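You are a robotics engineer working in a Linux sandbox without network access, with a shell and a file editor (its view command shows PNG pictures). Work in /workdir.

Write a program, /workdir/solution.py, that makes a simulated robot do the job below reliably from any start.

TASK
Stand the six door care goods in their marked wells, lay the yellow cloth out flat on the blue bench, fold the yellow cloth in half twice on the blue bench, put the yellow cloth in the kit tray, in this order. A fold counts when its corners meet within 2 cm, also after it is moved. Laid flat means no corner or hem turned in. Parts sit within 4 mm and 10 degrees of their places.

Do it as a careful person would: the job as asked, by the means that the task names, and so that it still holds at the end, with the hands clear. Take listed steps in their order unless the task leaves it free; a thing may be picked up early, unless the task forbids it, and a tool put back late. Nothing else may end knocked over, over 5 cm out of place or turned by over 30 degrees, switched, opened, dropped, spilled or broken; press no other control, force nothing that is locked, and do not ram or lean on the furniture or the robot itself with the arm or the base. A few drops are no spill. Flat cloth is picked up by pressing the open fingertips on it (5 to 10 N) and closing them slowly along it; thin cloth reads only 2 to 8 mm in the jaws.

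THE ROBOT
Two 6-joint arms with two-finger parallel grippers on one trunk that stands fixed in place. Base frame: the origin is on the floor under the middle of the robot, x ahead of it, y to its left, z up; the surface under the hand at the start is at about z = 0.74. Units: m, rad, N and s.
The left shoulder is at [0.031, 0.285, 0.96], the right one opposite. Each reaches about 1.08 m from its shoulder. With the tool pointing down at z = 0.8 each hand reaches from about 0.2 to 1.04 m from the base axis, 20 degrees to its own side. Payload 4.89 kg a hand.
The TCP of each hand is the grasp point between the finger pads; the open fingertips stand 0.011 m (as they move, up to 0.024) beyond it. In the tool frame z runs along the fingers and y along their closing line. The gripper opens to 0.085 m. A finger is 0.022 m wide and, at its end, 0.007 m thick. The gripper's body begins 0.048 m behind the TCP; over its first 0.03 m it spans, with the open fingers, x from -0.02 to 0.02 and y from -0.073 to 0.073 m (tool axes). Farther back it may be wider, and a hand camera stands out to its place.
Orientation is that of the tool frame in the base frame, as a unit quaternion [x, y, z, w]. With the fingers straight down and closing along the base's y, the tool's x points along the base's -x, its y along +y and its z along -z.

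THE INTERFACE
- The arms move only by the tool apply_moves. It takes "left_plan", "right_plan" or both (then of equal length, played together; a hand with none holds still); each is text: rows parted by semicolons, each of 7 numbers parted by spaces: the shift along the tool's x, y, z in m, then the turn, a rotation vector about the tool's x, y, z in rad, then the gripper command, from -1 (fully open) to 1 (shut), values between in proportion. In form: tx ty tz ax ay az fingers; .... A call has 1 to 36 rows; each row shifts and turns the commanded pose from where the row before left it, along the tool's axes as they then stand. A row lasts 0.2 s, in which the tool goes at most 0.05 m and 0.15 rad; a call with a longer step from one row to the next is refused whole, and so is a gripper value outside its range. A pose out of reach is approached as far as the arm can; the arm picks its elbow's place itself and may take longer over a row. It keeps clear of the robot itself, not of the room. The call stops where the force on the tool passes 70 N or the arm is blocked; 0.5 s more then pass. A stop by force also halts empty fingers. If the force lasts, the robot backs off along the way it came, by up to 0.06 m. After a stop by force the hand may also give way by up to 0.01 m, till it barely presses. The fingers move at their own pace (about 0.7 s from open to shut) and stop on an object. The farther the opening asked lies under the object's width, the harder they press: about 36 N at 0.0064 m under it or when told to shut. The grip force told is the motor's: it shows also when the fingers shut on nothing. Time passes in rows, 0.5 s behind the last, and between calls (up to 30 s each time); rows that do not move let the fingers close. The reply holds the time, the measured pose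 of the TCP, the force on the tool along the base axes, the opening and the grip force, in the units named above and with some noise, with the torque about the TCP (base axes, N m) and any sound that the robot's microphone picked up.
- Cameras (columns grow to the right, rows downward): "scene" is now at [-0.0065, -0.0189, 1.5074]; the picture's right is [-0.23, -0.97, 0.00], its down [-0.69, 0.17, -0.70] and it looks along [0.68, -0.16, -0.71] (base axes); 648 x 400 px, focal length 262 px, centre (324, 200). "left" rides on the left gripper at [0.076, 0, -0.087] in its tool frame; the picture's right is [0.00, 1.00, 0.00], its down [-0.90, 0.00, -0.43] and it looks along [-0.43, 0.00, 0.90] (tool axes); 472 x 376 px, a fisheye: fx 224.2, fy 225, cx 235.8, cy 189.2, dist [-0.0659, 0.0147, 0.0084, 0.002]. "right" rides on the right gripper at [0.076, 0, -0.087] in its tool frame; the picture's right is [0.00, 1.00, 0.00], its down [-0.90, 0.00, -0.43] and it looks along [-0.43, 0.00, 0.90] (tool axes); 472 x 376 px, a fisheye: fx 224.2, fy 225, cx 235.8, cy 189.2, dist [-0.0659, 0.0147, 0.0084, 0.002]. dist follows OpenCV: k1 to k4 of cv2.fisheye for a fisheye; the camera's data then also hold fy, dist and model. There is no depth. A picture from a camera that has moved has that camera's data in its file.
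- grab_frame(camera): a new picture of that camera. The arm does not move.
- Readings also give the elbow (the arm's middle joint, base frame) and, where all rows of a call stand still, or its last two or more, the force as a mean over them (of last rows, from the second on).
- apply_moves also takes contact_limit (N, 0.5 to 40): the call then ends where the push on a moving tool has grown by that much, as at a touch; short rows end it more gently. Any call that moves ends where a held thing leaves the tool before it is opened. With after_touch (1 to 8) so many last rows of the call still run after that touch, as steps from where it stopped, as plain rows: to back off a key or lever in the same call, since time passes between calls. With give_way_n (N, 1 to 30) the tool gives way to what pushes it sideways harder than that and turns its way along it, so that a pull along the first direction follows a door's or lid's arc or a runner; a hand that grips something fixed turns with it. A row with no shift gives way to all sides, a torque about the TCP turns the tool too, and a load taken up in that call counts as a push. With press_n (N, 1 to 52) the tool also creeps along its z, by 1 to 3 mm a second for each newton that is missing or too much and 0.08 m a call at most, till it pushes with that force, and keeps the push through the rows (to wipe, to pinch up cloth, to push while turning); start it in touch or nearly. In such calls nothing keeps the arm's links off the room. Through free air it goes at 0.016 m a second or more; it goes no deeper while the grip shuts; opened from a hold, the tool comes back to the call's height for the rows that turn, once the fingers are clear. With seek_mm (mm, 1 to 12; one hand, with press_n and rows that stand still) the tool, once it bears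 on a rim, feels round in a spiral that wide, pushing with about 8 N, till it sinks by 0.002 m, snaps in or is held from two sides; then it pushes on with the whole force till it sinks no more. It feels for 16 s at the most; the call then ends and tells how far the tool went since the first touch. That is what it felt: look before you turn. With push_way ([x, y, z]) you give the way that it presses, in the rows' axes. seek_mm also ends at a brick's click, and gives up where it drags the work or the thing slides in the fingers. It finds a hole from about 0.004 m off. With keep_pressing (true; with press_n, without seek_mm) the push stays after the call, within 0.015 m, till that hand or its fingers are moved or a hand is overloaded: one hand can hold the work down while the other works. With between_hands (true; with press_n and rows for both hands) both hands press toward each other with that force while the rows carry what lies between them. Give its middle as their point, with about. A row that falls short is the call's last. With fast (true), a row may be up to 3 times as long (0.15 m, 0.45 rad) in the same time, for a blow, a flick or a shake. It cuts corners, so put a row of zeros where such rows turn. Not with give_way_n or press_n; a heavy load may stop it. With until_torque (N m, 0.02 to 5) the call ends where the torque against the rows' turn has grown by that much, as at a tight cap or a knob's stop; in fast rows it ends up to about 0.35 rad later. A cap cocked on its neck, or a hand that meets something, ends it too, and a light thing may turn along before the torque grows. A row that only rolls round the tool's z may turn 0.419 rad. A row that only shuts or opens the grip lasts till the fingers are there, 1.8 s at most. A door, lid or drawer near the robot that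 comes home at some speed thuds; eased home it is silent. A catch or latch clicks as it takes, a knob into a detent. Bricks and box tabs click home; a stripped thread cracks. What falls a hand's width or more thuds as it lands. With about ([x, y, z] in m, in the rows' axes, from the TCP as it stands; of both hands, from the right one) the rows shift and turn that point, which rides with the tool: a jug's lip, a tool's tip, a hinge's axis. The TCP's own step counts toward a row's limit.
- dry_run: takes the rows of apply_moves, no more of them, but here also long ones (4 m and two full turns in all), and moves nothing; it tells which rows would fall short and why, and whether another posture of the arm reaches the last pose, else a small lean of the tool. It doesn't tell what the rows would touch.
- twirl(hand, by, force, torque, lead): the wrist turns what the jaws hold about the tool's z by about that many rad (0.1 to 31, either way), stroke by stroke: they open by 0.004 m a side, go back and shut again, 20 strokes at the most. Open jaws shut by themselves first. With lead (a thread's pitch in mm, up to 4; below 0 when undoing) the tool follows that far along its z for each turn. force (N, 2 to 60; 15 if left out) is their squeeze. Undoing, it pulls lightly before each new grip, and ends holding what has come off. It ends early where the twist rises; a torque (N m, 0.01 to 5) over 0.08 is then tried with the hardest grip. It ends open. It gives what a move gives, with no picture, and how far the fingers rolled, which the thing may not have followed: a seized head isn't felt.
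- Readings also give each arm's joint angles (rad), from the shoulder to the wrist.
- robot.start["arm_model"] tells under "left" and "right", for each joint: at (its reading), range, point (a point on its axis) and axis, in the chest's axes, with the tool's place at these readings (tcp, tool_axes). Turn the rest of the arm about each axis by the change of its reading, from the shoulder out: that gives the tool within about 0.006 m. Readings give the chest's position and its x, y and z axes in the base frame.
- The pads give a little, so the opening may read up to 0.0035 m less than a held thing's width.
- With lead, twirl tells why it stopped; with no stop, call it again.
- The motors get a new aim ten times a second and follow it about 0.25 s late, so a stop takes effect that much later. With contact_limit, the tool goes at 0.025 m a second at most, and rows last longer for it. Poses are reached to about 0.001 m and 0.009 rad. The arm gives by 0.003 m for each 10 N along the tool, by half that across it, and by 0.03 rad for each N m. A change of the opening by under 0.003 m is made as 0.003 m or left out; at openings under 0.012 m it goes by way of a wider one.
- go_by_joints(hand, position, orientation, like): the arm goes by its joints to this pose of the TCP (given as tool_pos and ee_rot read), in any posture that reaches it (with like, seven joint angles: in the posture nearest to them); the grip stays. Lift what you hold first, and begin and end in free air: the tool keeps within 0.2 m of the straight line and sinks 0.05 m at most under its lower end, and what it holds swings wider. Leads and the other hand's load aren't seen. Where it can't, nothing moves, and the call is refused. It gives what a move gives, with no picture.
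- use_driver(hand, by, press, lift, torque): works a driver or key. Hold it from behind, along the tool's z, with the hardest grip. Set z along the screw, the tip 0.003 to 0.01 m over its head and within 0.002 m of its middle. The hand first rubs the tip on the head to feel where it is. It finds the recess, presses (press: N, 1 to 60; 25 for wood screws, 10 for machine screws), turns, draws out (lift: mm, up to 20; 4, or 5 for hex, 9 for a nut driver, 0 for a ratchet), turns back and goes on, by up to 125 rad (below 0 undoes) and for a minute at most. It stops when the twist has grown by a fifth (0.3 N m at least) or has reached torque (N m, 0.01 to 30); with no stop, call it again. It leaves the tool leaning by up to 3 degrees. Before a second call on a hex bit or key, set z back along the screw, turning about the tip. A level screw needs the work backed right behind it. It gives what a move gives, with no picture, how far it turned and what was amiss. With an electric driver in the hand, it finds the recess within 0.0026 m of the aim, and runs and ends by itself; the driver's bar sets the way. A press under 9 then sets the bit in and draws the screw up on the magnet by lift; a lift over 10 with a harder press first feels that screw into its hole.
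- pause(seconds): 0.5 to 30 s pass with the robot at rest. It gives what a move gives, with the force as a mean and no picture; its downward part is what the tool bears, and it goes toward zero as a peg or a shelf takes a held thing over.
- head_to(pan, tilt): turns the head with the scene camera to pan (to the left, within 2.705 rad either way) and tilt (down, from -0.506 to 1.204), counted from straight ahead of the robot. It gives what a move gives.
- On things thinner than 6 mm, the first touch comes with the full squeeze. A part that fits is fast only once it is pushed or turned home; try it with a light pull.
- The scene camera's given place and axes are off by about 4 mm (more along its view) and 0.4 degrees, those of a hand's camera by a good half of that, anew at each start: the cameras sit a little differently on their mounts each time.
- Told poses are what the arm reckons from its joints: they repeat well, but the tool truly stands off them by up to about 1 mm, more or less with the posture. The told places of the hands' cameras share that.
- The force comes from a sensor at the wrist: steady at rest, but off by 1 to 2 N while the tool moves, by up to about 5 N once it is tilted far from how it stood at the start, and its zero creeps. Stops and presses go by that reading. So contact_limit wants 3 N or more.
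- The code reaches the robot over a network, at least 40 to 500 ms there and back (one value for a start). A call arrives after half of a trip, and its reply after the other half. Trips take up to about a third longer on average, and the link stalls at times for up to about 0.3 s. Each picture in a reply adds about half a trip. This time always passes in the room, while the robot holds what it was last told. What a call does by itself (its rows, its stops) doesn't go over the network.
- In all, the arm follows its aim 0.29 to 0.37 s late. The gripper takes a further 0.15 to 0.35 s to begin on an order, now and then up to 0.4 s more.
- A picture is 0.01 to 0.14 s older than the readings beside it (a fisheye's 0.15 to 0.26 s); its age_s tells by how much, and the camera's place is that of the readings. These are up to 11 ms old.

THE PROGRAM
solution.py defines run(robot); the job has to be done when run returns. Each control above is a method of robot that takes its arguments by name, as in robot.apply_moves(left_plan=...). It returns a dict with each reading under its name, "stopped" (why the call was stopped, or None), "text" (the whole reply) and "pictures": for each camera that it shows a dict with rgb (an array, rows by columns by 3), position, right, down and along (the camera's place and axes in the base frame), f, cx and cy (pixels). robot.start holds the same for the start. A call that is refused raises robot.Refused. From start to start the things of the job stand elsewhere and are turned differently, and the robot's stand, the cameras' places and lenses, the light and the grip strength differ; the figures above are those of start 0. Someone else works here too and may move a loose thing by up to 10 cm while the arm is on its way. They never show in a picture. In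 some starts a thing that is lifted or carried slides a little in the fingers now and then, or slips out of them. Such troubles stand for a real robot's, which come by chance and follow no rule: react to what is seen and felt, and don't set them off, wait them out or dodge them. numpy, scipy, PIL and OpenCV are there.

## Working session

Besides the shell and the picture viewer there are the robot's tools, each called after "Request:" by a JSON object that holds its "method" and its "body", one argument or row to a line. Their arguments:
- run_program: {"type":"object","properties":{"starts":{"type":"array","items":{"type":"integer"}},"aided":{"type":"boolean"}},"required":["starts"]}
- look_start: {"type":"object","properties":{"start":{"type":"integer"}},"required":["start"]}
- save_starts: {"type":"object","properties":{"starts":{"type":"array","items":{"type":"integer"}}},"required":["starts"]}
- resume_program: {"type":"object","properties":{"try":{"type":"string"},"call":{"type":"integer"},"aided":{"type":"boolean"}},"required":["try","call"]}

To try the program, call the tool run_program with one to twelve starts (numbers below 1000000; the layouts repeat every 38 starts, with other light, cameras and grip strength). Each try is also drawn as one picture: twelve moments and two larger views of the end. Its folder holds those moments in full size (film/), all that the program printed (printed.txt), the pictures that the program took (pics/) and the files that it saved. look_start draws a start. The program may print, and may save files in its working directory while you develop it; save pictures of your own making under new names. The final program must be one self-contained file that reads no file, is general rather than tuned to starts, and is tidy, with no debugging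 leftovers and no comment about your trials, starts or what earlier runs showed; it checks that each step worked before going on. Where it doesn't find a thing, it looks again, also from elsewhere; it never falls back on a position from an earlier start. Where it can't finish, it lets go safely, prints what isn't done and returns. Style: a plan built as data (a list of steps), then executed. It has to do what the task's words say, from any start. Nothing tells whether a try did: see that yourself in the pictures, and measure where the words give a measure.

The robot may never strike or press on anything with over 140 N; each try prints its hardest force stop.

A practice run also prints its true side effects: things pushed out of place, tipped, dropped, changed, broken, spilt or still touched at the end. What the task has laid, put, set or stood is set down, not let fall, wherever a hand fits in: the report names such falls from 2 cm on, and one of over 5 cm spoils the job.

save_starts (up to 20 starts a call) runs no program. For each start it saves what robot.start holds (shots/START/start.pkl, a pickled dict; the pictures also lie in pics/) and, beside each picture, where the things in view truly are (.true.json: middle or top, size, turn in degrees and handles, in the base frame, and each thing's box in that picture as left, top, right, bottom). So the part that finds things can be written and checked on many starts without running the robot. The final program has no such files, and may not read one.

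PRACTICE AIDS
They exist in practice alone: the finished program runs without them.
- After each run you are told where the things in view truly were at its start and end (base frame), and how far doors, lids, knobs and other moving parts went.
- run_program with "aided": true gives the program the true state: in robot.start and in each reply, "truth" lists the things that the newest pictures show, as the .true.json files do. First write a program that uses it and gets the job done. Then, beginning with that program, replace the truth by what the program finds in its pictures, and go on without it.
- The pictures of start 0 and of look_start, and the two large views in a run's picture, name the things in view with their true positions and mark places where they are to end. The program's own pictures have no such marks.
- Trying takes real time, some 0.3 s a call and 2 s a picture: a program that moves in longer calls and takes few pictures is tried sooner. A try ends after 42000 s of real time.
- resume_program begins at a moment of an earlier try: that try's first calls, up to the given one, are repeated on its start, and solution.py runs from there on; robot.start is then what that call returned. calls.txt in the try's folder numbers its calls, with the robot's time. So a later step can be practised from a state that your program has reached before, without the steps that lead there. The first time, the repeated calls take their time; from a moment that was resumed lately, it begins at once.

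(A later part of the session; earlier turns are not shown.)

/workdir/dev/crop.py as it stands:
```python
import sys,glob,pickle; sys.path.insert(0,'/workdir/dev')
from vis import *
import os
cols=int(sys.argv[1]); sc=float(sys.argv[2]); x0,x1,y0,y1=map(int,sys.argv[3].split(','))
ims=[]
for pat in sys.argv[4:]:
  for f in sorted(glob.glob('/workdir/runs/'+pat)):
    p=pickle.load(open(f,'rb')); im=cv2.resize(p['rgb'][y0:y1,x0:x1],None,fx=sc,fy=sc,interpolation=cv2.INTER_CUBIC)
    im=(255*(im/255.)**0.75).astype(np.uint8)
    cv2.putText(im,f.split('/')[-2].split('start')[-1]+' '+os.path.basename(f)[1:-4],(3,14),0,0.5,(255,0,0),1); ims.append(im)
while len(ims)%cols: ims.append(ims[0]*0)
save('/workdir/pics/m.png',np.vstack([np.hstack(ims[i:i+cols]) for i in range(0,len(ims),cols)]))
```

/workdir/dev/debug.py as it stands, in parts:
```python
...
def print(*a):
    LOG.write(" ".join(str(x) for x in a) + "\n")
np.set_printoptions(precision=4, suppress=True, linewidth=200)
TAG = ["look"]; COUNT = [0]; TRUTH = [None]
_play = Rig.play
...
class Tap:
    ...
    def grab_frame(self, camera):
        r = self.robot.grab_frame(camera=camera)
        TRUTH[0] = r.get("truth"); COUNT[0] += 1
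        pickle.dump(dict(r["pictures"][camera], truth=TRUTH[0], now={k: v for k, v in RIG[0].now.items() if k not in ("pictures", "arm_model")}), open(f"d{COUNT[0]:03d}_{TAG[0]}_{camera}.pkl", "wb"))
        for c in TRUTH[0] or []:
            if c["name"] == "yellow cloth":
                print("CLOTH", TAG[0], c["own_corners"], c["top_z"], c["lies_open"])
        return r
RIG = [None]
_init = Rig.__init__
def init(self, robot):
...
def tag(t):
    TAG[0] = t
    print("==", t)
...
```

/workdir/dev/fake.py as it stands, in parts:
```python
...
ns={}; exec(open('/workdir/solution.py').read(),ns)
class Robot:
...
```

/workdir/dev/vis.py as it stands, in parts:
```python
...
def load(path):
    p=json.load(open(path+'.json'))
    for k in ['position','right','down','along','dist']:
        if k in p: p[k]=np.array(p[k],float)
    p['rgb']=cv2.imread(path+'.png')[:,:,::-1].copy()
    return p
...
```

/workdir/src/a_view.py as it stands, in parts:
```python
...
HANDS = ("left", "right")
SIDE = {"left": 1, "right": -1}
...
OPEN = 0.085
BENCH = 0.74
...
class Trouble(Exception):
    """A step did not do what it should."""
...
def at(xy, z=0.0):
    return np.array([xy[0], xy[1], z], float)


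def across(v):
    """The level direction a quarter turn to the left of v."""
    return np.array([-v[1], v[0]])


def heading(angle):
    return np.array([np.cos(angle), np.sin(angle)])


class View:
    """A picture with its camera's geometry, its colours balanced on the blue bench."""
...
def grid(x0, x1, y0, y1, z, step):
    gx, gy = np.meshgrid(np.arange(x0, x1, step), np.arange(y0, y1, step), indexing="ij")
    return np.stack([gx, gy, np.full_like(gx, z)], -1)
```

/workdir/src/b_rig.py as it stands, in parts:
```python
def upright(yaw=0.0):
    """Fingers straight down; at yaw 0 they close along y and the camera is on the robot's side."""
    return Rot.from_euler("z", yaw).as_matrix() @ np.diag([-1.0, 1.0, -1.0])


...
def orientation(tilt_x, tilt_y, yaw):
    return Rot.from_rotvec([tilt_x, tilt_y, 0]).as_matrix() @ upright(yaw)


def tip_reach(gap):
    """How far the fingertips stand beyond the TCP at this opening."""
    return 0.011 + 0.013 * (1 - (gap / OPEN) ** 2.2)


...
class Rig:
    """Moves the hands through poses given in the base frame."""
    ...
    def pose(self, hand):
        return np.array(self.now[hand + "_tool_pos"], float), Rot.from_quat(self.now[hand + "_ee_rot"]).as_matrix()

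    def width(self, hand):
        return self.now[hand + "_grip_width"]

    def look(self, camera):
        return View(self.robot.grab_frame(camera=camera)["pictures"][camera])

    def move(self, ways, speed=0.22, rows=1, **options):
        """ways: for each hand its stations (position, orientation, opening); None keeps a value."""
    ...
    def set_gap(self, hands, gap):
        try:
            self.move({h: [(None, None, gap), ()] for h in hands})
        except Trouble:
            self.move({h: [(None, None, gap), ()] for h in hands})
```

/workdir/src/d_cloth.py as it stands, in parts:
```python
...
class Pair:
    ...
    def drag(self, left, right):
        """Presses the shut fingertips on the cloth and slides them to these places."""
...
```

```bash
cd /workdir
cat dev/vis.py; python dev/crop.py 4 1.0 0,472,0,376 '020_start21/d*_end_*' '020_start13/d*_end_*' '020_start14/d*_end_*' '020_start16/d014_fold1*' '020_start16/d01[3-7]_fold1*' '020_start1/d006*' '020_start21/d*_fold2_*'; ls runs/020_start1
```

```text
import numpy as np, cv2, json
def load(path):
    p=json.load(open(path+'.json'))
    for k in ['position','right','down','along','dist']:
        if k in p: p[k]=np.array(p[k],float)
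    p['rgb']=cv2.imread(path+'.png')[:,:,::-1].copy()
    return p
def project(pic,P):
    d=np.asarray(P,float)-pic['position']
    x,y,z=d@pic['right'],d@pic['down'],d@pic['along']
    if 'dist' in pic:
        r=np.hypot(x,y)+1e-12; th=np.arctan2(r,z); k=pic['dist']; t2=th*th
        s=th*(1+t2*(k[0]+t2*(k[1]+t2*(k[2]+t2*k[3]))))/r
        return np.stack([pic['cx']+pic['f']*x*s,pic['cy']+pic['fy']*y*s],-1)
    return np.stack([pic['cx']+pic['f']*x/z,pic['cy']+pic['f']*y/z],-1)
def ortho(pic,x0,x1,y0,y1,z,res):
    xs=np.arange(x1,x0,-res); ys=np.arange(y1,y0,-res)
    X,Y=np.meshgrid(xs,ys,indexing='ij')
    uv=project(pic,np.stack([X,Y,np.full_like(X,z)],-1)).astype(np.float32)
    return cv2.remap(pic['rgb'],uv[...,0],uv[...,1],cv2.INTER_CUBIC)
def save(name,im): cv2.imwrite(name,np.ascontiguousarray(im[:,:,::-1]) if im.ndim==3 else im)
calls.txt
d001_heap_right.pkl
d002_g0_right.pkl
d003_r1_right.pkl
d004_gdrag_scene.pkl
d005_gbit_scene.pkl
d006_r2_right.pkl
d007_gdrag_scene.pkl
d008_gbit_scene.pkl
d009_r3_right.pkl
d010_gdrag_scene.pkl
d011_gbit_scene.pkl
d012_r4_right.pkl
d013_gdrag_scene.pkl
d014_gbit_scene.pkl
d015_r5_right.pkl
d016_gdrag_scene.pkl
d017_gbit_scene.pkl
d018_r6_right.pkl
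d019_gfail_scene.pkl
film
film.png
log.txt
pics
printed.txt
solution.py
```

View /workdir/pics/m.png

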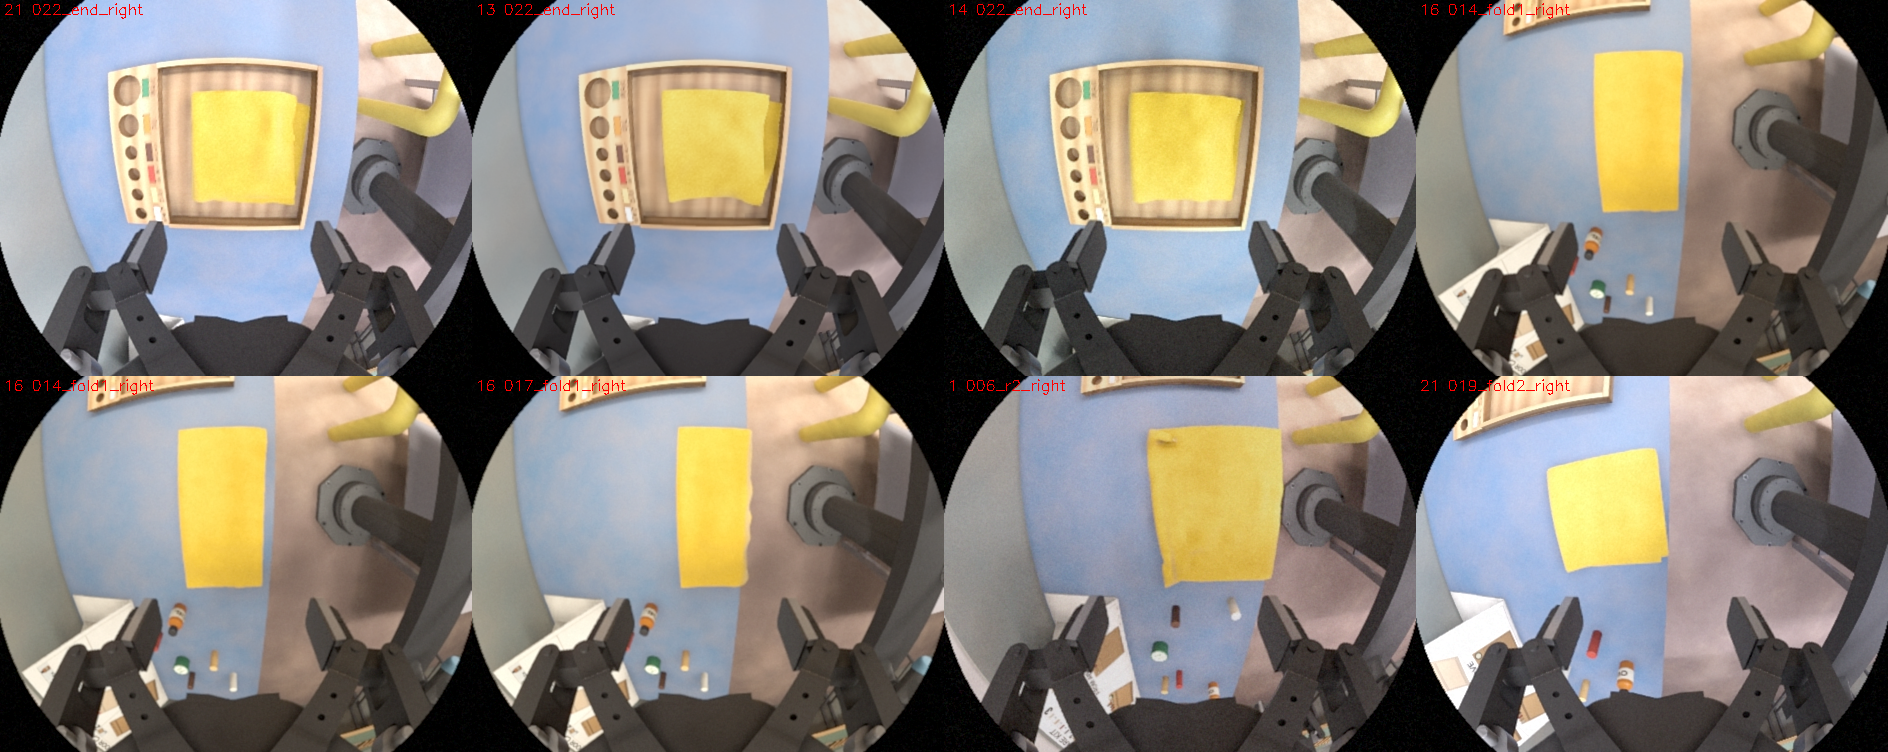

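```bash
cd /workdir && for s in 13 21 14 27; do echo "--- $s"; awk '/^== gstow/{p=1} p' runs/020_start$s/log.txt | awk '/^BITE/{q=1} q' | sed -E 's/e[0-9.]* w/w/g; s/\([0-9]*s\)//' | cut -c1-190 | head -9; done; python - <<'EOF'
import cv2,glob,numpy as np
print(sorted(glob.glob('/workdir/runs/020_start21/film/*')))
EOF
```

```text
--- 13
BITE 0.013458886232299612 0.5844588862322996
CLOTH gbit [[0.571, -0.142, 0.759], [0.57, -0.132, 0.757], [0.571, -0.136, 0.757], [0.571, -0.14, 0.758]] 0.763 0.26
  t=280.0 l [0.6672 0.0042 0.9585] w=0.0029 g=20.8 F=[1.0, -0.5, -0.1] r [ 0.6656 -0.1272  0.9604] w=0.0032 g=20.7 F=[0.6, 1.2, 1.1]   
  t=283.6 l [ 0.8294 -0.2594  0.9374] w=0.0029 g=20.2 F=[0.2, -0.3, 0.7] r [ 0.829  -0.3907  0.9398] w=0.0032 g=20.9 F=[0.0, 1.3, 1.2]   
  t=286.6 l [ 0.6953 -0.2606  0.7809] w=0.0032 g=20.7 F=[0.8, -0.1, 2.8] r [ 0.6938 -0.3904  0.783 ] w=0.0032 g=20.9 F=[1.4, 1.4, 2.1]   
  t=288.3 l [ 0.6954 -0.2605  0.7809] w=0.0179 g=0.1 F=[0.3, 0.1, 1.7] r [ 0.6938 -0.3903  0.783 ] w=0.0179 g=0.0 F=[1.1, 1.0, 1.5]   
  t=289.9 l [ 0.6642 -0.2389  0.8267] w=0.0179 g=0.0 F=[1.0, 0.1, 0.4] r [ 0.6607 -0.3917  0.8322] w=0.0179 g=0.0 F=[1.2, 0.9, 1.1]   
  t=291.9 l [ 0.6642 -0.2389  0.8268] w=0.0400 g=0.0 F=[1.1, 0.0, 0.6] r [ 0.6607 -0.3917  0.8322] w=0.0400 g=0.0 F=[1.0, 1.0, 1.2]   
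  t=293.2 l [ 0.6639 -0.238   0.8769] w=0.0400 g=0.1 F=[0.4, 0.1, -0.1] r [ 0.6606 -0.392   0.882 ] w=0.0400 g=0.1 F=[0.8, 1.3, 1.6]   
--- 21
BITE 0.013458886232299612 0.5844588862322996
CLOTH gbit [[0.575, -0.145, 0.755], [0.572, -0.133, 0.755], [0.573, -0.138, 0.755], [0.573, -0.144, 0.756]] 0.761 0.26
  t=277.5 l [0.6673 0.0006 0.9582] w=0.0028 g=33.1 F=[1.6, -2.9, -1.9] r [ 0.6677 -0.1319  0.9593] w=0.0028 g=34.0 F=[-0.1, 2.5, 0.1]   
  t=281.1 l [ 0.829  -0.2597  0.9376] w=0.0028 g=33.8 F=[1.4, -2.1, -1.4] r [ 0.8283 -0.392   0.941 ] w=0.0028 g=33.4 F=[1.1, 2.4, 0.4]   
  t=284.3 l [ 0.6947 -0.2596  0.7812] w=0.0028 g=33.7 F=[2.1, -3.8, -1.0] r [ 0.6942 -0.3919  0.7822] w=0.0028 g=33.9 F=[1.2, 3.2, 0.6]   
  t=286.1 l [ 0.6948 -0.2596  0.7813] w=0.0176 g=0.1 F=[1.3, -0.6, -1.1] r [ 0.6944 -0.392   0.7811] w=0.0176 g=0.0 F=[1.2, 0.9, -0.2]   
  t=287.7 l [ 0.6636 -0.2371  0.827 ] w=0.0176 g=0.1 F=[1.0, -1.0, -1.4] r [ 0.661  -0.3932  0.8312] w=0.0176 g=0.0 F=[0.7, 0.5, -0.6]   
  t=289.5 l [ 0.6636 -0.237   0.8271] w=0.0396 g=0.0 F=[1.3, -0.9, -1.3] r [ 0.661  -0.3931  0.8312] w=0.0396 g=0.0 F=[0.8, 0.6, -0.6]   
  t=290.9 l [ 0.6636 -0.237   0.8774] w=0.0396 g=0.1 F=[1.1, -0.6, -1.4] r [ 0.6609 -0.3933  0.8811] w=0.0396 g=0.1 F=[0.6, 0.9, -0.7]   
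--- 14
BITE 0.013458886232299612 0.5844588862322996
CLOTH gbit [[0.569, -0.125, 0.757], [0.572, -0.125, 0.754], [0.572, -0.127, 0.755], [0.57, -0.125, 0.756]] 0.759 0.27
  t=268.2 l [0.6673 0.0096 0.9585] w=0.0029 g=29.0 F=[-1.5, 0.4, -1.2] r [ 0.6661 -0.1135  0.9601] w=0.0029 g=28.7 F=[0.5, -0.2, 0.6]   
  t=271.7 l [ 0.8298 -0.2648  0.937 ] w=0.0029 g=29.1 F=[-1.8, 0.7, -0.9] r [ 0.828  -0.3871  0.9385] w=0.0029 g=28.5 F=[0.1, -0.3, 0.2]   
  t=274.6 l [ 0.6961 -0.2636  0.7808] w=0.0029 g=28.9 F=[-1.1, 1.0, -0.7] r [ 0.6952 -0.3872  0.7822] w=0.0029 g=28.8 F=[0.3, 0.0, 0.5]   
  t=276.4 l [ 0.6962 -0.2637  0.7809] w=0.0180 g=0.1 F=[-1.4, 1.7, -0.5] r [ 0.6953 -0.3872  0.7822] w=0.0180 g=0.0 F=[0.3, -1.2, 0.0]   
  t=277.9 l [ 0.6641 -0.2411  0.826 ] w=0.0180 g=0.0 F=[-1.9, 1.2, -1.3] r [ 0.6606 -0.3881  0.8306] w=0.0180 g=0.1 F=[0.4, -1.2, 0.3]   
  t=279.8 l [ 0.6641 -0.241   0.8261] w=0.0400 g=0.1 F=[-2.0, 1.5, -1.1] r [ 0.6606 -0.388   0.8307] w=0.0400 g=0.0 F=[0.7, -1.2, 0.2]   
  t=281.2 l [ 0.6639 -0.241   0.8761] w=0.0400 g=0.1 F=[-1.4, 1.2, -0.8] r [ 0.6604 -0.388   0.8814] w=0.0400 g=0.1 F=[0.8, -1.1, 0.2]   
--- 27
BITE 0.013458886232299612 0.5844588862322996
CLOTH gbit [[0.568, -0.114, 0.759], [0.576, -0.115, 0.754], [0.573, -0.116, 0.756], [0.57, -0.114, 0.758]] 0.759 0.26
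  t=280.7 l [0.6667 0.021  0.9584] w=0.0029 g=28.2 F=[-0.6, -0.9, -0.9] r [ 0.666  -0.1044  0.9594] w=0.0029 g=27.5 F=[-0.8, 1.5, -0.5]   
  t=284.5 l [ 0.8299 -0.2632  0.9393] w=0.0029 g=28.0 F=[-0.9, 0.0, -1.1] r [ 0.8288 -0.3878  0.9399] w=0.0029 g=27.5 F=[-0.5, 1.0, -0.1]   
  t=287.6 l [ 0.6954 -0.2634  0.78  ] w=0.0029 g=27.5 F=[-0.5, -0.4, -0.4] r [ 0.6937 -0.3878  0.7826] w=0.0029 g=28.1 F=[-0.7, 0.4, 0.0]   
  t=289.4 l [ 0.6955 -0.2634  0.7802] w=0.0180 g=0.1 F=[-0.6, -0.1, -0.8] r [ 0.6936 -0.3878  0.7825] w=0.0180 g=0.0 F=[-0.6, 0.5, -0.2]   
  t=291.0 l [ 0.6634 -0.2413  0.8259] w=0.0180 g=0.0 F=[-0.8, 0.0, -0.6] r [ 0.6597 -0.3891  0.8319] w=0.0180 g=0.1 F=[0.1, 0.9, -0.3]   
  t=293.2 l [ 0.6635 -0.2413  0.826 ] w=0.0400 g=0.2 F=[-0.8, 0.2, -1.0] r [ 0.6598 -0.3891  0.8319] w=0.0400 g=0.1 F=[0.0, 0.9, -0.3]   
  t=294.6 l [ 0.6643 -0.2413  0.8761] w=0.0400 g=0.1 F=[-0.9, -0.6, -0.7] r [ 0.6597 -0.3892  0.8821] w=0.0400 g=0.0 F=[-0.2, 0.7, -0.4]   
['/workdir/runs/020_start21/film/00_0s.png', '/workdir/runs/020_start21/film/01_24s.png', '/workdir/runs/020_start21/film/02_49s.png', '/workdir/runs/020_start21/film/03_73s.png', '/workdir/runs/020_start21/film/04_91s.png', '/workdir/runs/020_start21/film/05_108s.png', '/workdir/runs/020_start21/film/06_127s.png', '/workdir/runs/020_start21/film/07_155s.png', '/workdir/runs/020_start21/film/08_180s.png', '/workdir/runs/020_start21/film/09_216s.png', '/workdir/runs/020_start21/film/10_255s.png', '/workdir/runs/020_start21/film/11_295s.png']
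```

```bash
cd /workdir
cat dev/keys.py | cut -c1-400; cat dev/fake.py; python - <<'EOF'
import json,glob
t=json.load(open(glob.glob('/workdir/shots/0/pics/*scene*.true.json')[0]))
print(json.dumps(t)[:2500])
EOF
```

```text
KEYS = [5749, 6443, 5633, 6815, 6334, 6080, 5541, 5363, 6477, 6975, 5617, 5280]
"""Kinematic stand-in: checks rows, reach and code paths."""
import sys,pickle,numpy as np,glob,os
from scipy.spatial.transform import Rotation as Rot
sys.path.insert(0,'/workdir/dev'); import kin
os.makedirs('/tmp/fk',exist_ok=True); os.chdir('/tmp/fk')
ns={}; exec(open('/workdir/solution.py').read(),ns)
class Robot:
    class Refused(Exception): pass
    def __init__(s,pics):
        s.start=pickle.load(open('/workdir/shots/5/start.pkl','rb')); s.now={k:v for k,v in s.start.items() if k!='pictures'}; s.pics=pics
        s.arm={h:kin.Arm(s.start,h) for h in ('left','right')}
        for h,a in s.arm.items(): a.ik(a.tcp,a.R0)
    def head_to(s,**k): return s.now
    def grab_frame(s,camera):
        p=pickle.load(open(s.pics.get(ns['TAG'][0],s.pics['flat']),'rb')); return dict(pictures={camera:p},truth=p['truth'])
    def apply_moves(s,**k):
        s.now=dict(s.now,stopped=None); hs=[h for h in ('left','right') if h+'_plan' in k]; warn={}
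        for rows in zip(*[k[h+'_plan'].split(';') for h in hs]):
            if 'contact_limit' in k and len(hs)==2 and abs(s.now['left_tool_pos'][1]-s.now['right_tool_pos'][1])>0.25: s.now['stopped']='touch'; break
            for h,r in zip(hs,rows):
                p=np.array(s.now[h+'_tool_pos']); R=Rot.from_quat(s.now[h+'_ee_rot'])
                r=np.array(r.split(),float); assert np.linalg.norm(r[:3])<=0.05 and np.linalg.norm(r[3:6])<=0.15
                p=p+R.apply(r[:3]); R=R*Rot.from_rotvec(r[3:6]); m=ns['spare_reach'](h,p,R.as_matrix()); e,room,j=s.arm[h].ik(p,R.as_matrix())
                if m<0.008: warn['REACH'+h]=min(warn.get('REACH'+h,(9,)),(round(m,3),p.round(3).tolist()))
                if room<0.03: warn['JOINT'+h]=min(warn.get('JOINT'+h,(9,)),(round(room,3),j,p.round(3).tolist()))
                s.now[h+'_tool_pos']=p; s.now[h+'_ee_rot']=R.as_quat(); s.now[h+'_grip_width']=max(0.002,(1-r[6])/2*0.085); s.now[h+'_grasp_force']=20
            d=kin.gap(*s.arm.values())
            if d<0.03: warn['ARMS']=min(warn.get('ARMS',(9,)),(round(d,3),np.round(s.now['left_tool_pos'],3).tolist(),np.round(s.now['right_tool_pos'],3).tolist()))
        for w,v in warn.items(): print(ns['TAG'][0],w,*v)
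        rows=k[hs[0]+'_plan'].split(';'); assert len(rows)<=36
        s.now['t']+=0.2*len(rows)+0.7
        return s.now

class Sq:
    def __init__(s,x0,x1,y0,y1,area=1):
        s.corners=s.tips=np.array([[x0,y1],[x1,y1],[x1,y0],[x0,y0]]); s.middle=s.corners.mean(0); s.area=area; s.lengths=s.blunt=s.waves=np.zeros(4)
    def lies_flat(s): return s.area==1
    def is_heap(s): return False
    def has_side_turned_in(s): return s.area==.85
    def near_corners(s): return list(s.corners[[0,3]])
Real=ns['Outline']; cnt=[0]
def Out(view,z,window=None):
    t=ns['TAG'][0]
    if window is not None and t in('gf1','gf2'):
        x,y=window[0]+0.03,(window[2]+window[3])/2; return Sq(x,x+.1,y,y)
    if t=='r2': return Sq(.60,.897,-.225,.03,.85)
    if t=='r3': return Sq(.605,.897,-.236,.056)
    if t=='fold1': return Sq(.6,.746,-.236,.056,.5)
    if t=='fold1t': return Sq(.596,.888,-.135,.015,.5)
    if t=='fold2': return Sq(.602,.75,-.14,.01)
    if t=='fold2p':
        cnt[0]+=1; d=[0,.014,.028][min(cnt[0],2)]; return Sq(.602-d,.75-d,-.163,-.017)
    return Real(view,z)
ns['Outline']=Out
g=lambda p:glob.glob('/workdir/runs/'+p)[0]
ns['run'](Robot(dict(heap=g('018_start36/d001*'),g0=g('018_start36/d001*'),r1=g('017_start12/d*_r1_*'),flat=g('013_start4/d*two*'))))
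{"time_s": 0.0, "things": [{"name": "white wax stick", "centre": [0.744, 0.108, 0.767], "size": [0.018, 0.018, 0.055], "yaw": 76.0, "tilt": 0, "foot_top_z": [0.74, 0.795], "box": [243, 198, 251, 211]}, {"name": "beige wax stick", "centre": [0.73, 0.176, 0.767], "size": [0.018, 0.018, 0.055], "yaw": 12.0, "tilt": 0, "foot_top_z": [0.74, 0.795], "box": [225, 203, 233, 216]}, {"name": "red wax stick", "centre": [0.764, 0.327, 0.767], "size": [0.018, 0.018, 0.055], "yaw": 148.0, "tilt": 0, "foot_top_z": [0.74, 0.795], "box": [183, 203, 193, 216]}, {"name": "brown wax stick", "centre": [0.705, 0.312, 0.767], "size": [0.018, 0.018, 0.055], "yaw": -165.0, "tilt": 0, "foot_top_z": [0.74, 0.795], "box": [185, 214, 196, 227]}, {"name": "door oil bottle", "centre": [0.688, 0.37, 0.78], "size": [0.03, 0.03, 0.081], "yaw": -162.0, "tilt": 0, "foot_top_z": [0.74, 0.821], "box": [164, 216, 180, 235]}, {"name": "green wax tin", "centre": [0.659, 0.184, 0.757], "size": [0.04, 0.04, 0.035], "yaw": -47.0, "tilt": 0, "foot_top_z": [0.74, 0.775], "box": [220, 219, 234, 233]}, {"name": "yellow cloth", "centre": [0.873, -0.061, 0.756], "corners": [[0.779, -0.093, 0.75], [0.987, -0.122, 0.751], [0.93, 0.036, 0.741], [0.775, -0.018, 0.756]], "top_z": 0.799, "own_corners": [[0.787, -0.009, 0.742], [0.779, -0.093, 0.75], [0.965, -0.078, 0.741], [0.93, 0.036, 0.741]], "lies_open": 0.27, "box": [264, 162, 302, 198]}, {"name": "blue bench", "top": [0.84, -0.08, 0.74], "size": [1.18, 0.48], "yaw": -90.0}, {"name": "kit tray", "top": [0.762, -0.33, 0.746], "size": [0.212, 0.19], "yaw": -90.0}, {"name": "kit tray", "centre": [0.795, -0.33, 0.755], "size": [0.226, 0.27, 0.03], "yaw": -90.0, "tilt": 0, "foot_top_z": [0.74, 0.77], "box": [318, 158, 387, 210]}]}
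```

```bash
cd /workdir && python - <<'EOF'
import re
s=open('src/b_rig.py').read()
s=s.replace('''    def look(self, camera):
        return View(''','''    def look(self, camera):
        self.robot.pause(seconds=0.5)
        return View(''')
open('src/b_rig.py','w').write(s)
d=open('dev/debug.py').read()
d=d.replace('''        for c in TRUTH[0] or []:
''','''        for c in TRUTH[0] or []:
            if "centre" in c:
                old = KNOWN.get(c["name"]); KNOWN[c["name"]] = c
                if c["name"] != "yellow cloth" and (old is None or np.linalg.norm(np.subtract(old["centre"], c["centre"])) > 0.0015 or old["tilt"] != c["tilt"]):
                    print("THING", TAG[0], c["name"], c["centre"], "yaw", c["yaw"], "tilt", c["tilt"])
''').replace('TRUTH = [None]','TRUTH = [None]; KNOWN = {}')
open('dev/debug.py','w').write(d)
EOF
cat > dev/exp17.py <<'EOF'
SIZES = {"door oil bottle": (0.03, 0.081, -0.035), "white wax stick": (0.018, 0.055, 0.095), "beige wax stick": (0.018, 0.055, 0.064),
         "red wax stick": (0.018, 0.055, 0.033), "brown wax stick": (0.018, 0.055, 0.002), "green wax tin": (0.04, 0.035, -0.082)}
PARK = {"left": np.array([0.60, 0.22, 0.98]), "right": np.array([0.70, -0.33, 0.98])}
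def where(name): return np.array(KNOWN[name]["centre"][:2])
def best_yaw(name, hand):
    d, h, _ = SIZES[name]; p = where(name); low = min(0.025, h - 0.016); best = None
    for yaw in np.radians(np.arange(-90, 91, 7.5)):
        clear = 0.03
        for other, (d2, h2, _) in SIZES.items():
            if other != name:
                q = where(other) - p
                u, v = abs(q @ across(heading(yaw))), abs(q @ heading(yaw))
                reach = d / 2 + 0.008 + 0.008 + 0.5 * max(0, h2 - low - 0.012)
                clear = min(clear, np.hypot(max(0, u - reach), max(0, v - (0.011 if h2 - low < 0.031 else 0.02))) - d2 / 2)
        clear = min(clear, 0.9 - p[0] - 0.07 * abs(np.sin(yaw)) - 0.02 * abs(np.cos(yaw)))
        score = clear - 0.002 * abs(yaw - (np.pi / 2 if hand == "right" else 0))
        if best is None or score > best[0]: best = score, yaw
    print("YAW", name, best)
    return best[1]
def take(rig, hand, name):
    d, h, _ = SIZES[name]; low = min(0.025, h - 0.016)
    for attempt in range(4):
        p, yaw = where(name), best_yaw(name, hand)
        rig.move({hand: [(at(rig.aim[hand][0], 0.92),), (at(p, 0.92), upright(yaw), OPEN), (at(p, 0.85),)]})
        tag("hover"); rig.look(hand)
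        if KNOWN[name]["tilt"] > 10: raise Trouble("lying " + name)
        if np.linalg.norm(where(name) - p) < 0.004: break
        print("MOVED", name)
        if hand == "right" and np.linalg.norm(where(name) - [0.06, -0.42]) > 0.89: raise Trouble("out of reach")
    z = BENCH + low + tip_reach(d)
    rig.move({hand: [(None, None, d + 0.016), (at(p, z),)]}, speed=0.12)
    rig.set_gap([hand], d - 0.004)
    if rig.width(hand) < d - 0.0038: print("EMPTY")
    rig.move({hand: [(at(p, z + 0.095),)]}, speed=0.12)
    tag("held"); rig.look(hand)
    return z - BENCH
def run(robot):
    rig = Rig(robot); rig.look("scene")
    key = int(round(np.sum(robot.start["left_tool_pos"]) * 1e4))
    try:
        H = np.pi / 2
        views = [((0.72, 0.24, 0.98), (0, 0, 0), (0.80, -0.33, 0.96), (0, 0, 0)),
                 ((0.72, 0.24, 0.98), (0, 0, -H), (0.80, -0.33, 0.96), (0, 0, H)),
                 ((0.72, 0.20, 0.90), (0, 0, -H), (0.88, -0.33, 0.86), (0, 0, H)),
                 ((0.74, 0.36, 0.90), (0, 0, 0), (0.88, -0.33, 0.86), (0, 0, 0)),
                 ((0.72, 0.30, 0.90), (0, 0, H), (0.88, -0.33, 0.86), (0, 0, -H)),
                 ((0.72, 0.24, 0.98), (0, 0, H), (0.80, -0.33, 0.96), (0, 0, -H)),
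                 ((0.64, 0.28, 0.93), (0, -0.6, 0), (0.74, -0.33, 0.90), (0, -0.6, 0))]
        for n, (pl, al, pr, ar) in enumerate(views):
            rig.move({"left": [(np.array(pl), orientation(*al), OPEN)], "right": [(np.array(pr), orientation(*ar), OPEN)]})
            tag(f"cal{n}"); rig.look("left"); rig.look("right")
        rig.move({h: [(PARK[h], upright(-SIDE[h] * H))] for h in HANDS})
        done = []
        for n, name in enumerate(sorted(SIZES, key=lambda k: np.linalg.norm(where(k) - [0.06, -0.42]))):
            d, h, dy = SIZES[name]
            print("GOOD", name)
            if np.linalg.norm(where(name) - [0.06, -0.42]) > 0.88:
                held = take(rig, "left", name)
                spots = grid(0.65, 0.76, 0.07, 0.2, 0, 0.01)[..., :2].reshape(-1, 2)
                spots = spots[np.linalg.norm(spots - [0.06, -0.42], axis=1) < 0.86]
                room = np.min([np.linalg.norm(spots - where(o), axis=1) for o in SIZES if o != name], 0)
                spot = spots[np.argmax(np.minimum(room, 0.09) - 0.1 * np.linalg.norm(spots - [0.69, 0.11], axis=1))]
                rig.move({"left": [(at(spot, BENCH + held + 0.095), upright(0)), (at(spot, BENCH + held + 0.005),)]}, speed=0.15)
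                rig.move({"left": [(at(spot, BENCH + held - 0.005),)]}, speed=0.025, contact_limit=4)
                rig.set_gap(["left"], d + 0.016)
                rig.move({"left": [(at(spot, 0.9),)]}, speed=0.15)
                tag("relay"); rig.look("left")
                rig.move({"left": [(PARK["left"] + [0, 0.15, 0], upright(-H))]})
            else:
                rig.move({"left": [(PARK["left"] + [0, 0.15, 0], upright(-H))]})
            held = take(rig, "right", name)
            tray = KNOWN["kit tray"]; a = np.radians(tray["yaw"] + 90)
            well = where("kit tray") + 0.105 * heading(a) + dy * across(heading(a))
            miss = (0, 0.001, 0.002, 0.003)[(key + n) % 4] * heading(key + 2.0 * n)
            print("MISS", miss)
            well = well + miss
            rig.move({"right": [(at(well, BENCH + held + 0.095), upright(H)), (at(well, 0.762 + held + 0.02),)]}, speed=0.18)
            tag("over"); rig.look("right")
            rig.move({"right": [(at(well, 0.762 + held + 0.004),)]}, speed=0.08)
            rig.move({"right": [(at(well, 0.746 + held - 0.004),)]}, speed=0.025, contact_limit=4)
            print("TORQUE", rig.now["right_wrist_torque"], "bottom", rig.pose("right")[0][2] - held)
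            if rig.pose("right")[0][2] - held > 0.752:
                rig.move({"right": [()]}, rows=3, press_n=8, seek_mm=5)
                print("SEEK", rig.now["text"][-420:].replace("\n", " | "), "bottom", rig.pose("right")[0] - at(well - miss, held))
            rig.set_gap(["right"], d + 0.008)
            rig.move({"right": [(at(rig.aim["right"][0], 0.88),)]}, speed=0.12)
            rig.move({"right": [(np.array([0.88, -0.33, 0.90]), None, OPEN)]})
            tag("seated"); rig.look("right")
        tag("end"); rig.move({"right": [(np.array([0.80, -0.33, 0.96]), upright(0))]}); rig.look("right")
    except Trouble as e:
        print("FAILED", e); tag("gfail"); rig.look("scene"); rig.look("left"); rig.look("right")
    except Exception:
        print(traceback.format_exc())
EOF
cat src/a_view.py src/b_rig.py dev/debug.py dev/exp17.py > solution.py
cat > /tmp/fake17.py <<'EOF'
import json,glob
src=open('/workdir/dev/fake.py').read().split("class Sq")[0]
exec(src)
truth=json.load(open(glob.glob('/workdir/shots/5/pics/*scene*.true.json')[0]))['things']
def grab(s,camera):
    p=pickle.load(open(glob.glob('/workdir/runs/020_start2/d001*')[0],'rb')); return dict(pictures={camera:p},truth=[t for t in truth if t['name']!='yellow cloth'])
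Robot.grab_frame=grab; Robot.pause=lambda s,**k:s.now
ns['run'](Robot({}))
EOF
python /tmp/fake17.py | head -20; tail -5 /tmp/fk/log.txt | cut -c1-200; grep -c . /tmp/fk/log.txt; grep -E "YAW|Trace|Error" /tmp/fk/log.txt
```

```text
relay REACHright -0.021 [0.678, 0.265, 0.92]
relay JOINTright -0.172 3 [0.678, 0.265, 0.885]
hover REACHright -0.007 [0.678, 0.265, 0.85]
hover JOINTright -0.271 3 [0.678, 0.265, 0.85]
hover REACHright 0.001 [0.678, 0.265, 0.789]
hover REACHright -0.013 [0.678, 0.265, 0.884]
hover JOINTright -0.032 3 [0.678, 0.265, 0.836]
held REACHright 0.002 [0.691, 0.232, 0.884]
relay REACHright -0.064 [0.793, 0.209, 0.92]
relay JOINTright -0.302 3 [0.793, 0.209, 0.85]
hover REACHright -0.05 [0.793, 0.209, 0.85]
hover JOINTright -0.302 3 [0.793, 0.209, 0.789]
hover REACHright -0.043 [0.793, 0.209, 0.789]
hover JOINTright -0.302 3 [0.793, 0.209, 0.789]
hover REACHright -0.056 [0.793, 0.209, 0.884]
hover JOINTright -0.302 3 [0.793, 0.209, 0.812]
held REACHright -0.041 [0.801, 0.175, 0.884]
held JOINTright -0.302 3 [0.801, 0.175, 0.884]
relay REACHright -0.114 [0.717, 0.356, 0.92]
relay JOINTright -0.084 3 [0.717, 0.356, 0.85]
  t=266.5 r [ 0.8992 -0.3286  0.88  ] e0.0 w=0.0260 g=20 F=[0.0, 0.0, 0.0]   (0s)
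  t=267.6 r [ 0.88 -0.33  0.9 ] e0.0 w=0.0850 g=20 F=[0.0, 0.0, 0.0]   (0s)
== seated
== end
  t=270.7 r [ 0.8  -0.33  0.96] e0.0 w=0.0850 g=20 F=[0.0, 0.0, 0.0]   (0s)
222
YAW red wax stick (np.float64(0.03), np.float64(0.0))
YAW red wax stick (np.float64(0.03), np.float64(1.5707963267948966))
YAW white wax stick (np.float64(0.027068813979994333), np.float64(0.7853981633974483))
YAW white wax stick (np.float64(0.027068813979994333), np.float64(0.7853981633974483))
YAW green wax tin (np.float64(0.03), np.float64(0.0))
YAW green wax tin (np.float64(0.027643805509807655), np.float64(0.39269908169872414))
YAW door oil bottle (np.float64(0.02973820061220085), np.float64(0.1308996938995747))
YAW door oil bottle (np.float64(0.027120206734209354), np.float64(0.1308996938995747))
YAW beige wax stick (np.float64(0.03), np.float64(0.0))
YAW beige wax stick (np.float64(0.027905604897606802), np.float64(0.5235987755982988))
YAW brown wax stick (np.float64(0.03), np.float64(0.0))
YAW brown wax stick (np.float64(0.027643805509807655), np.float64(0.39269908169872414))
```

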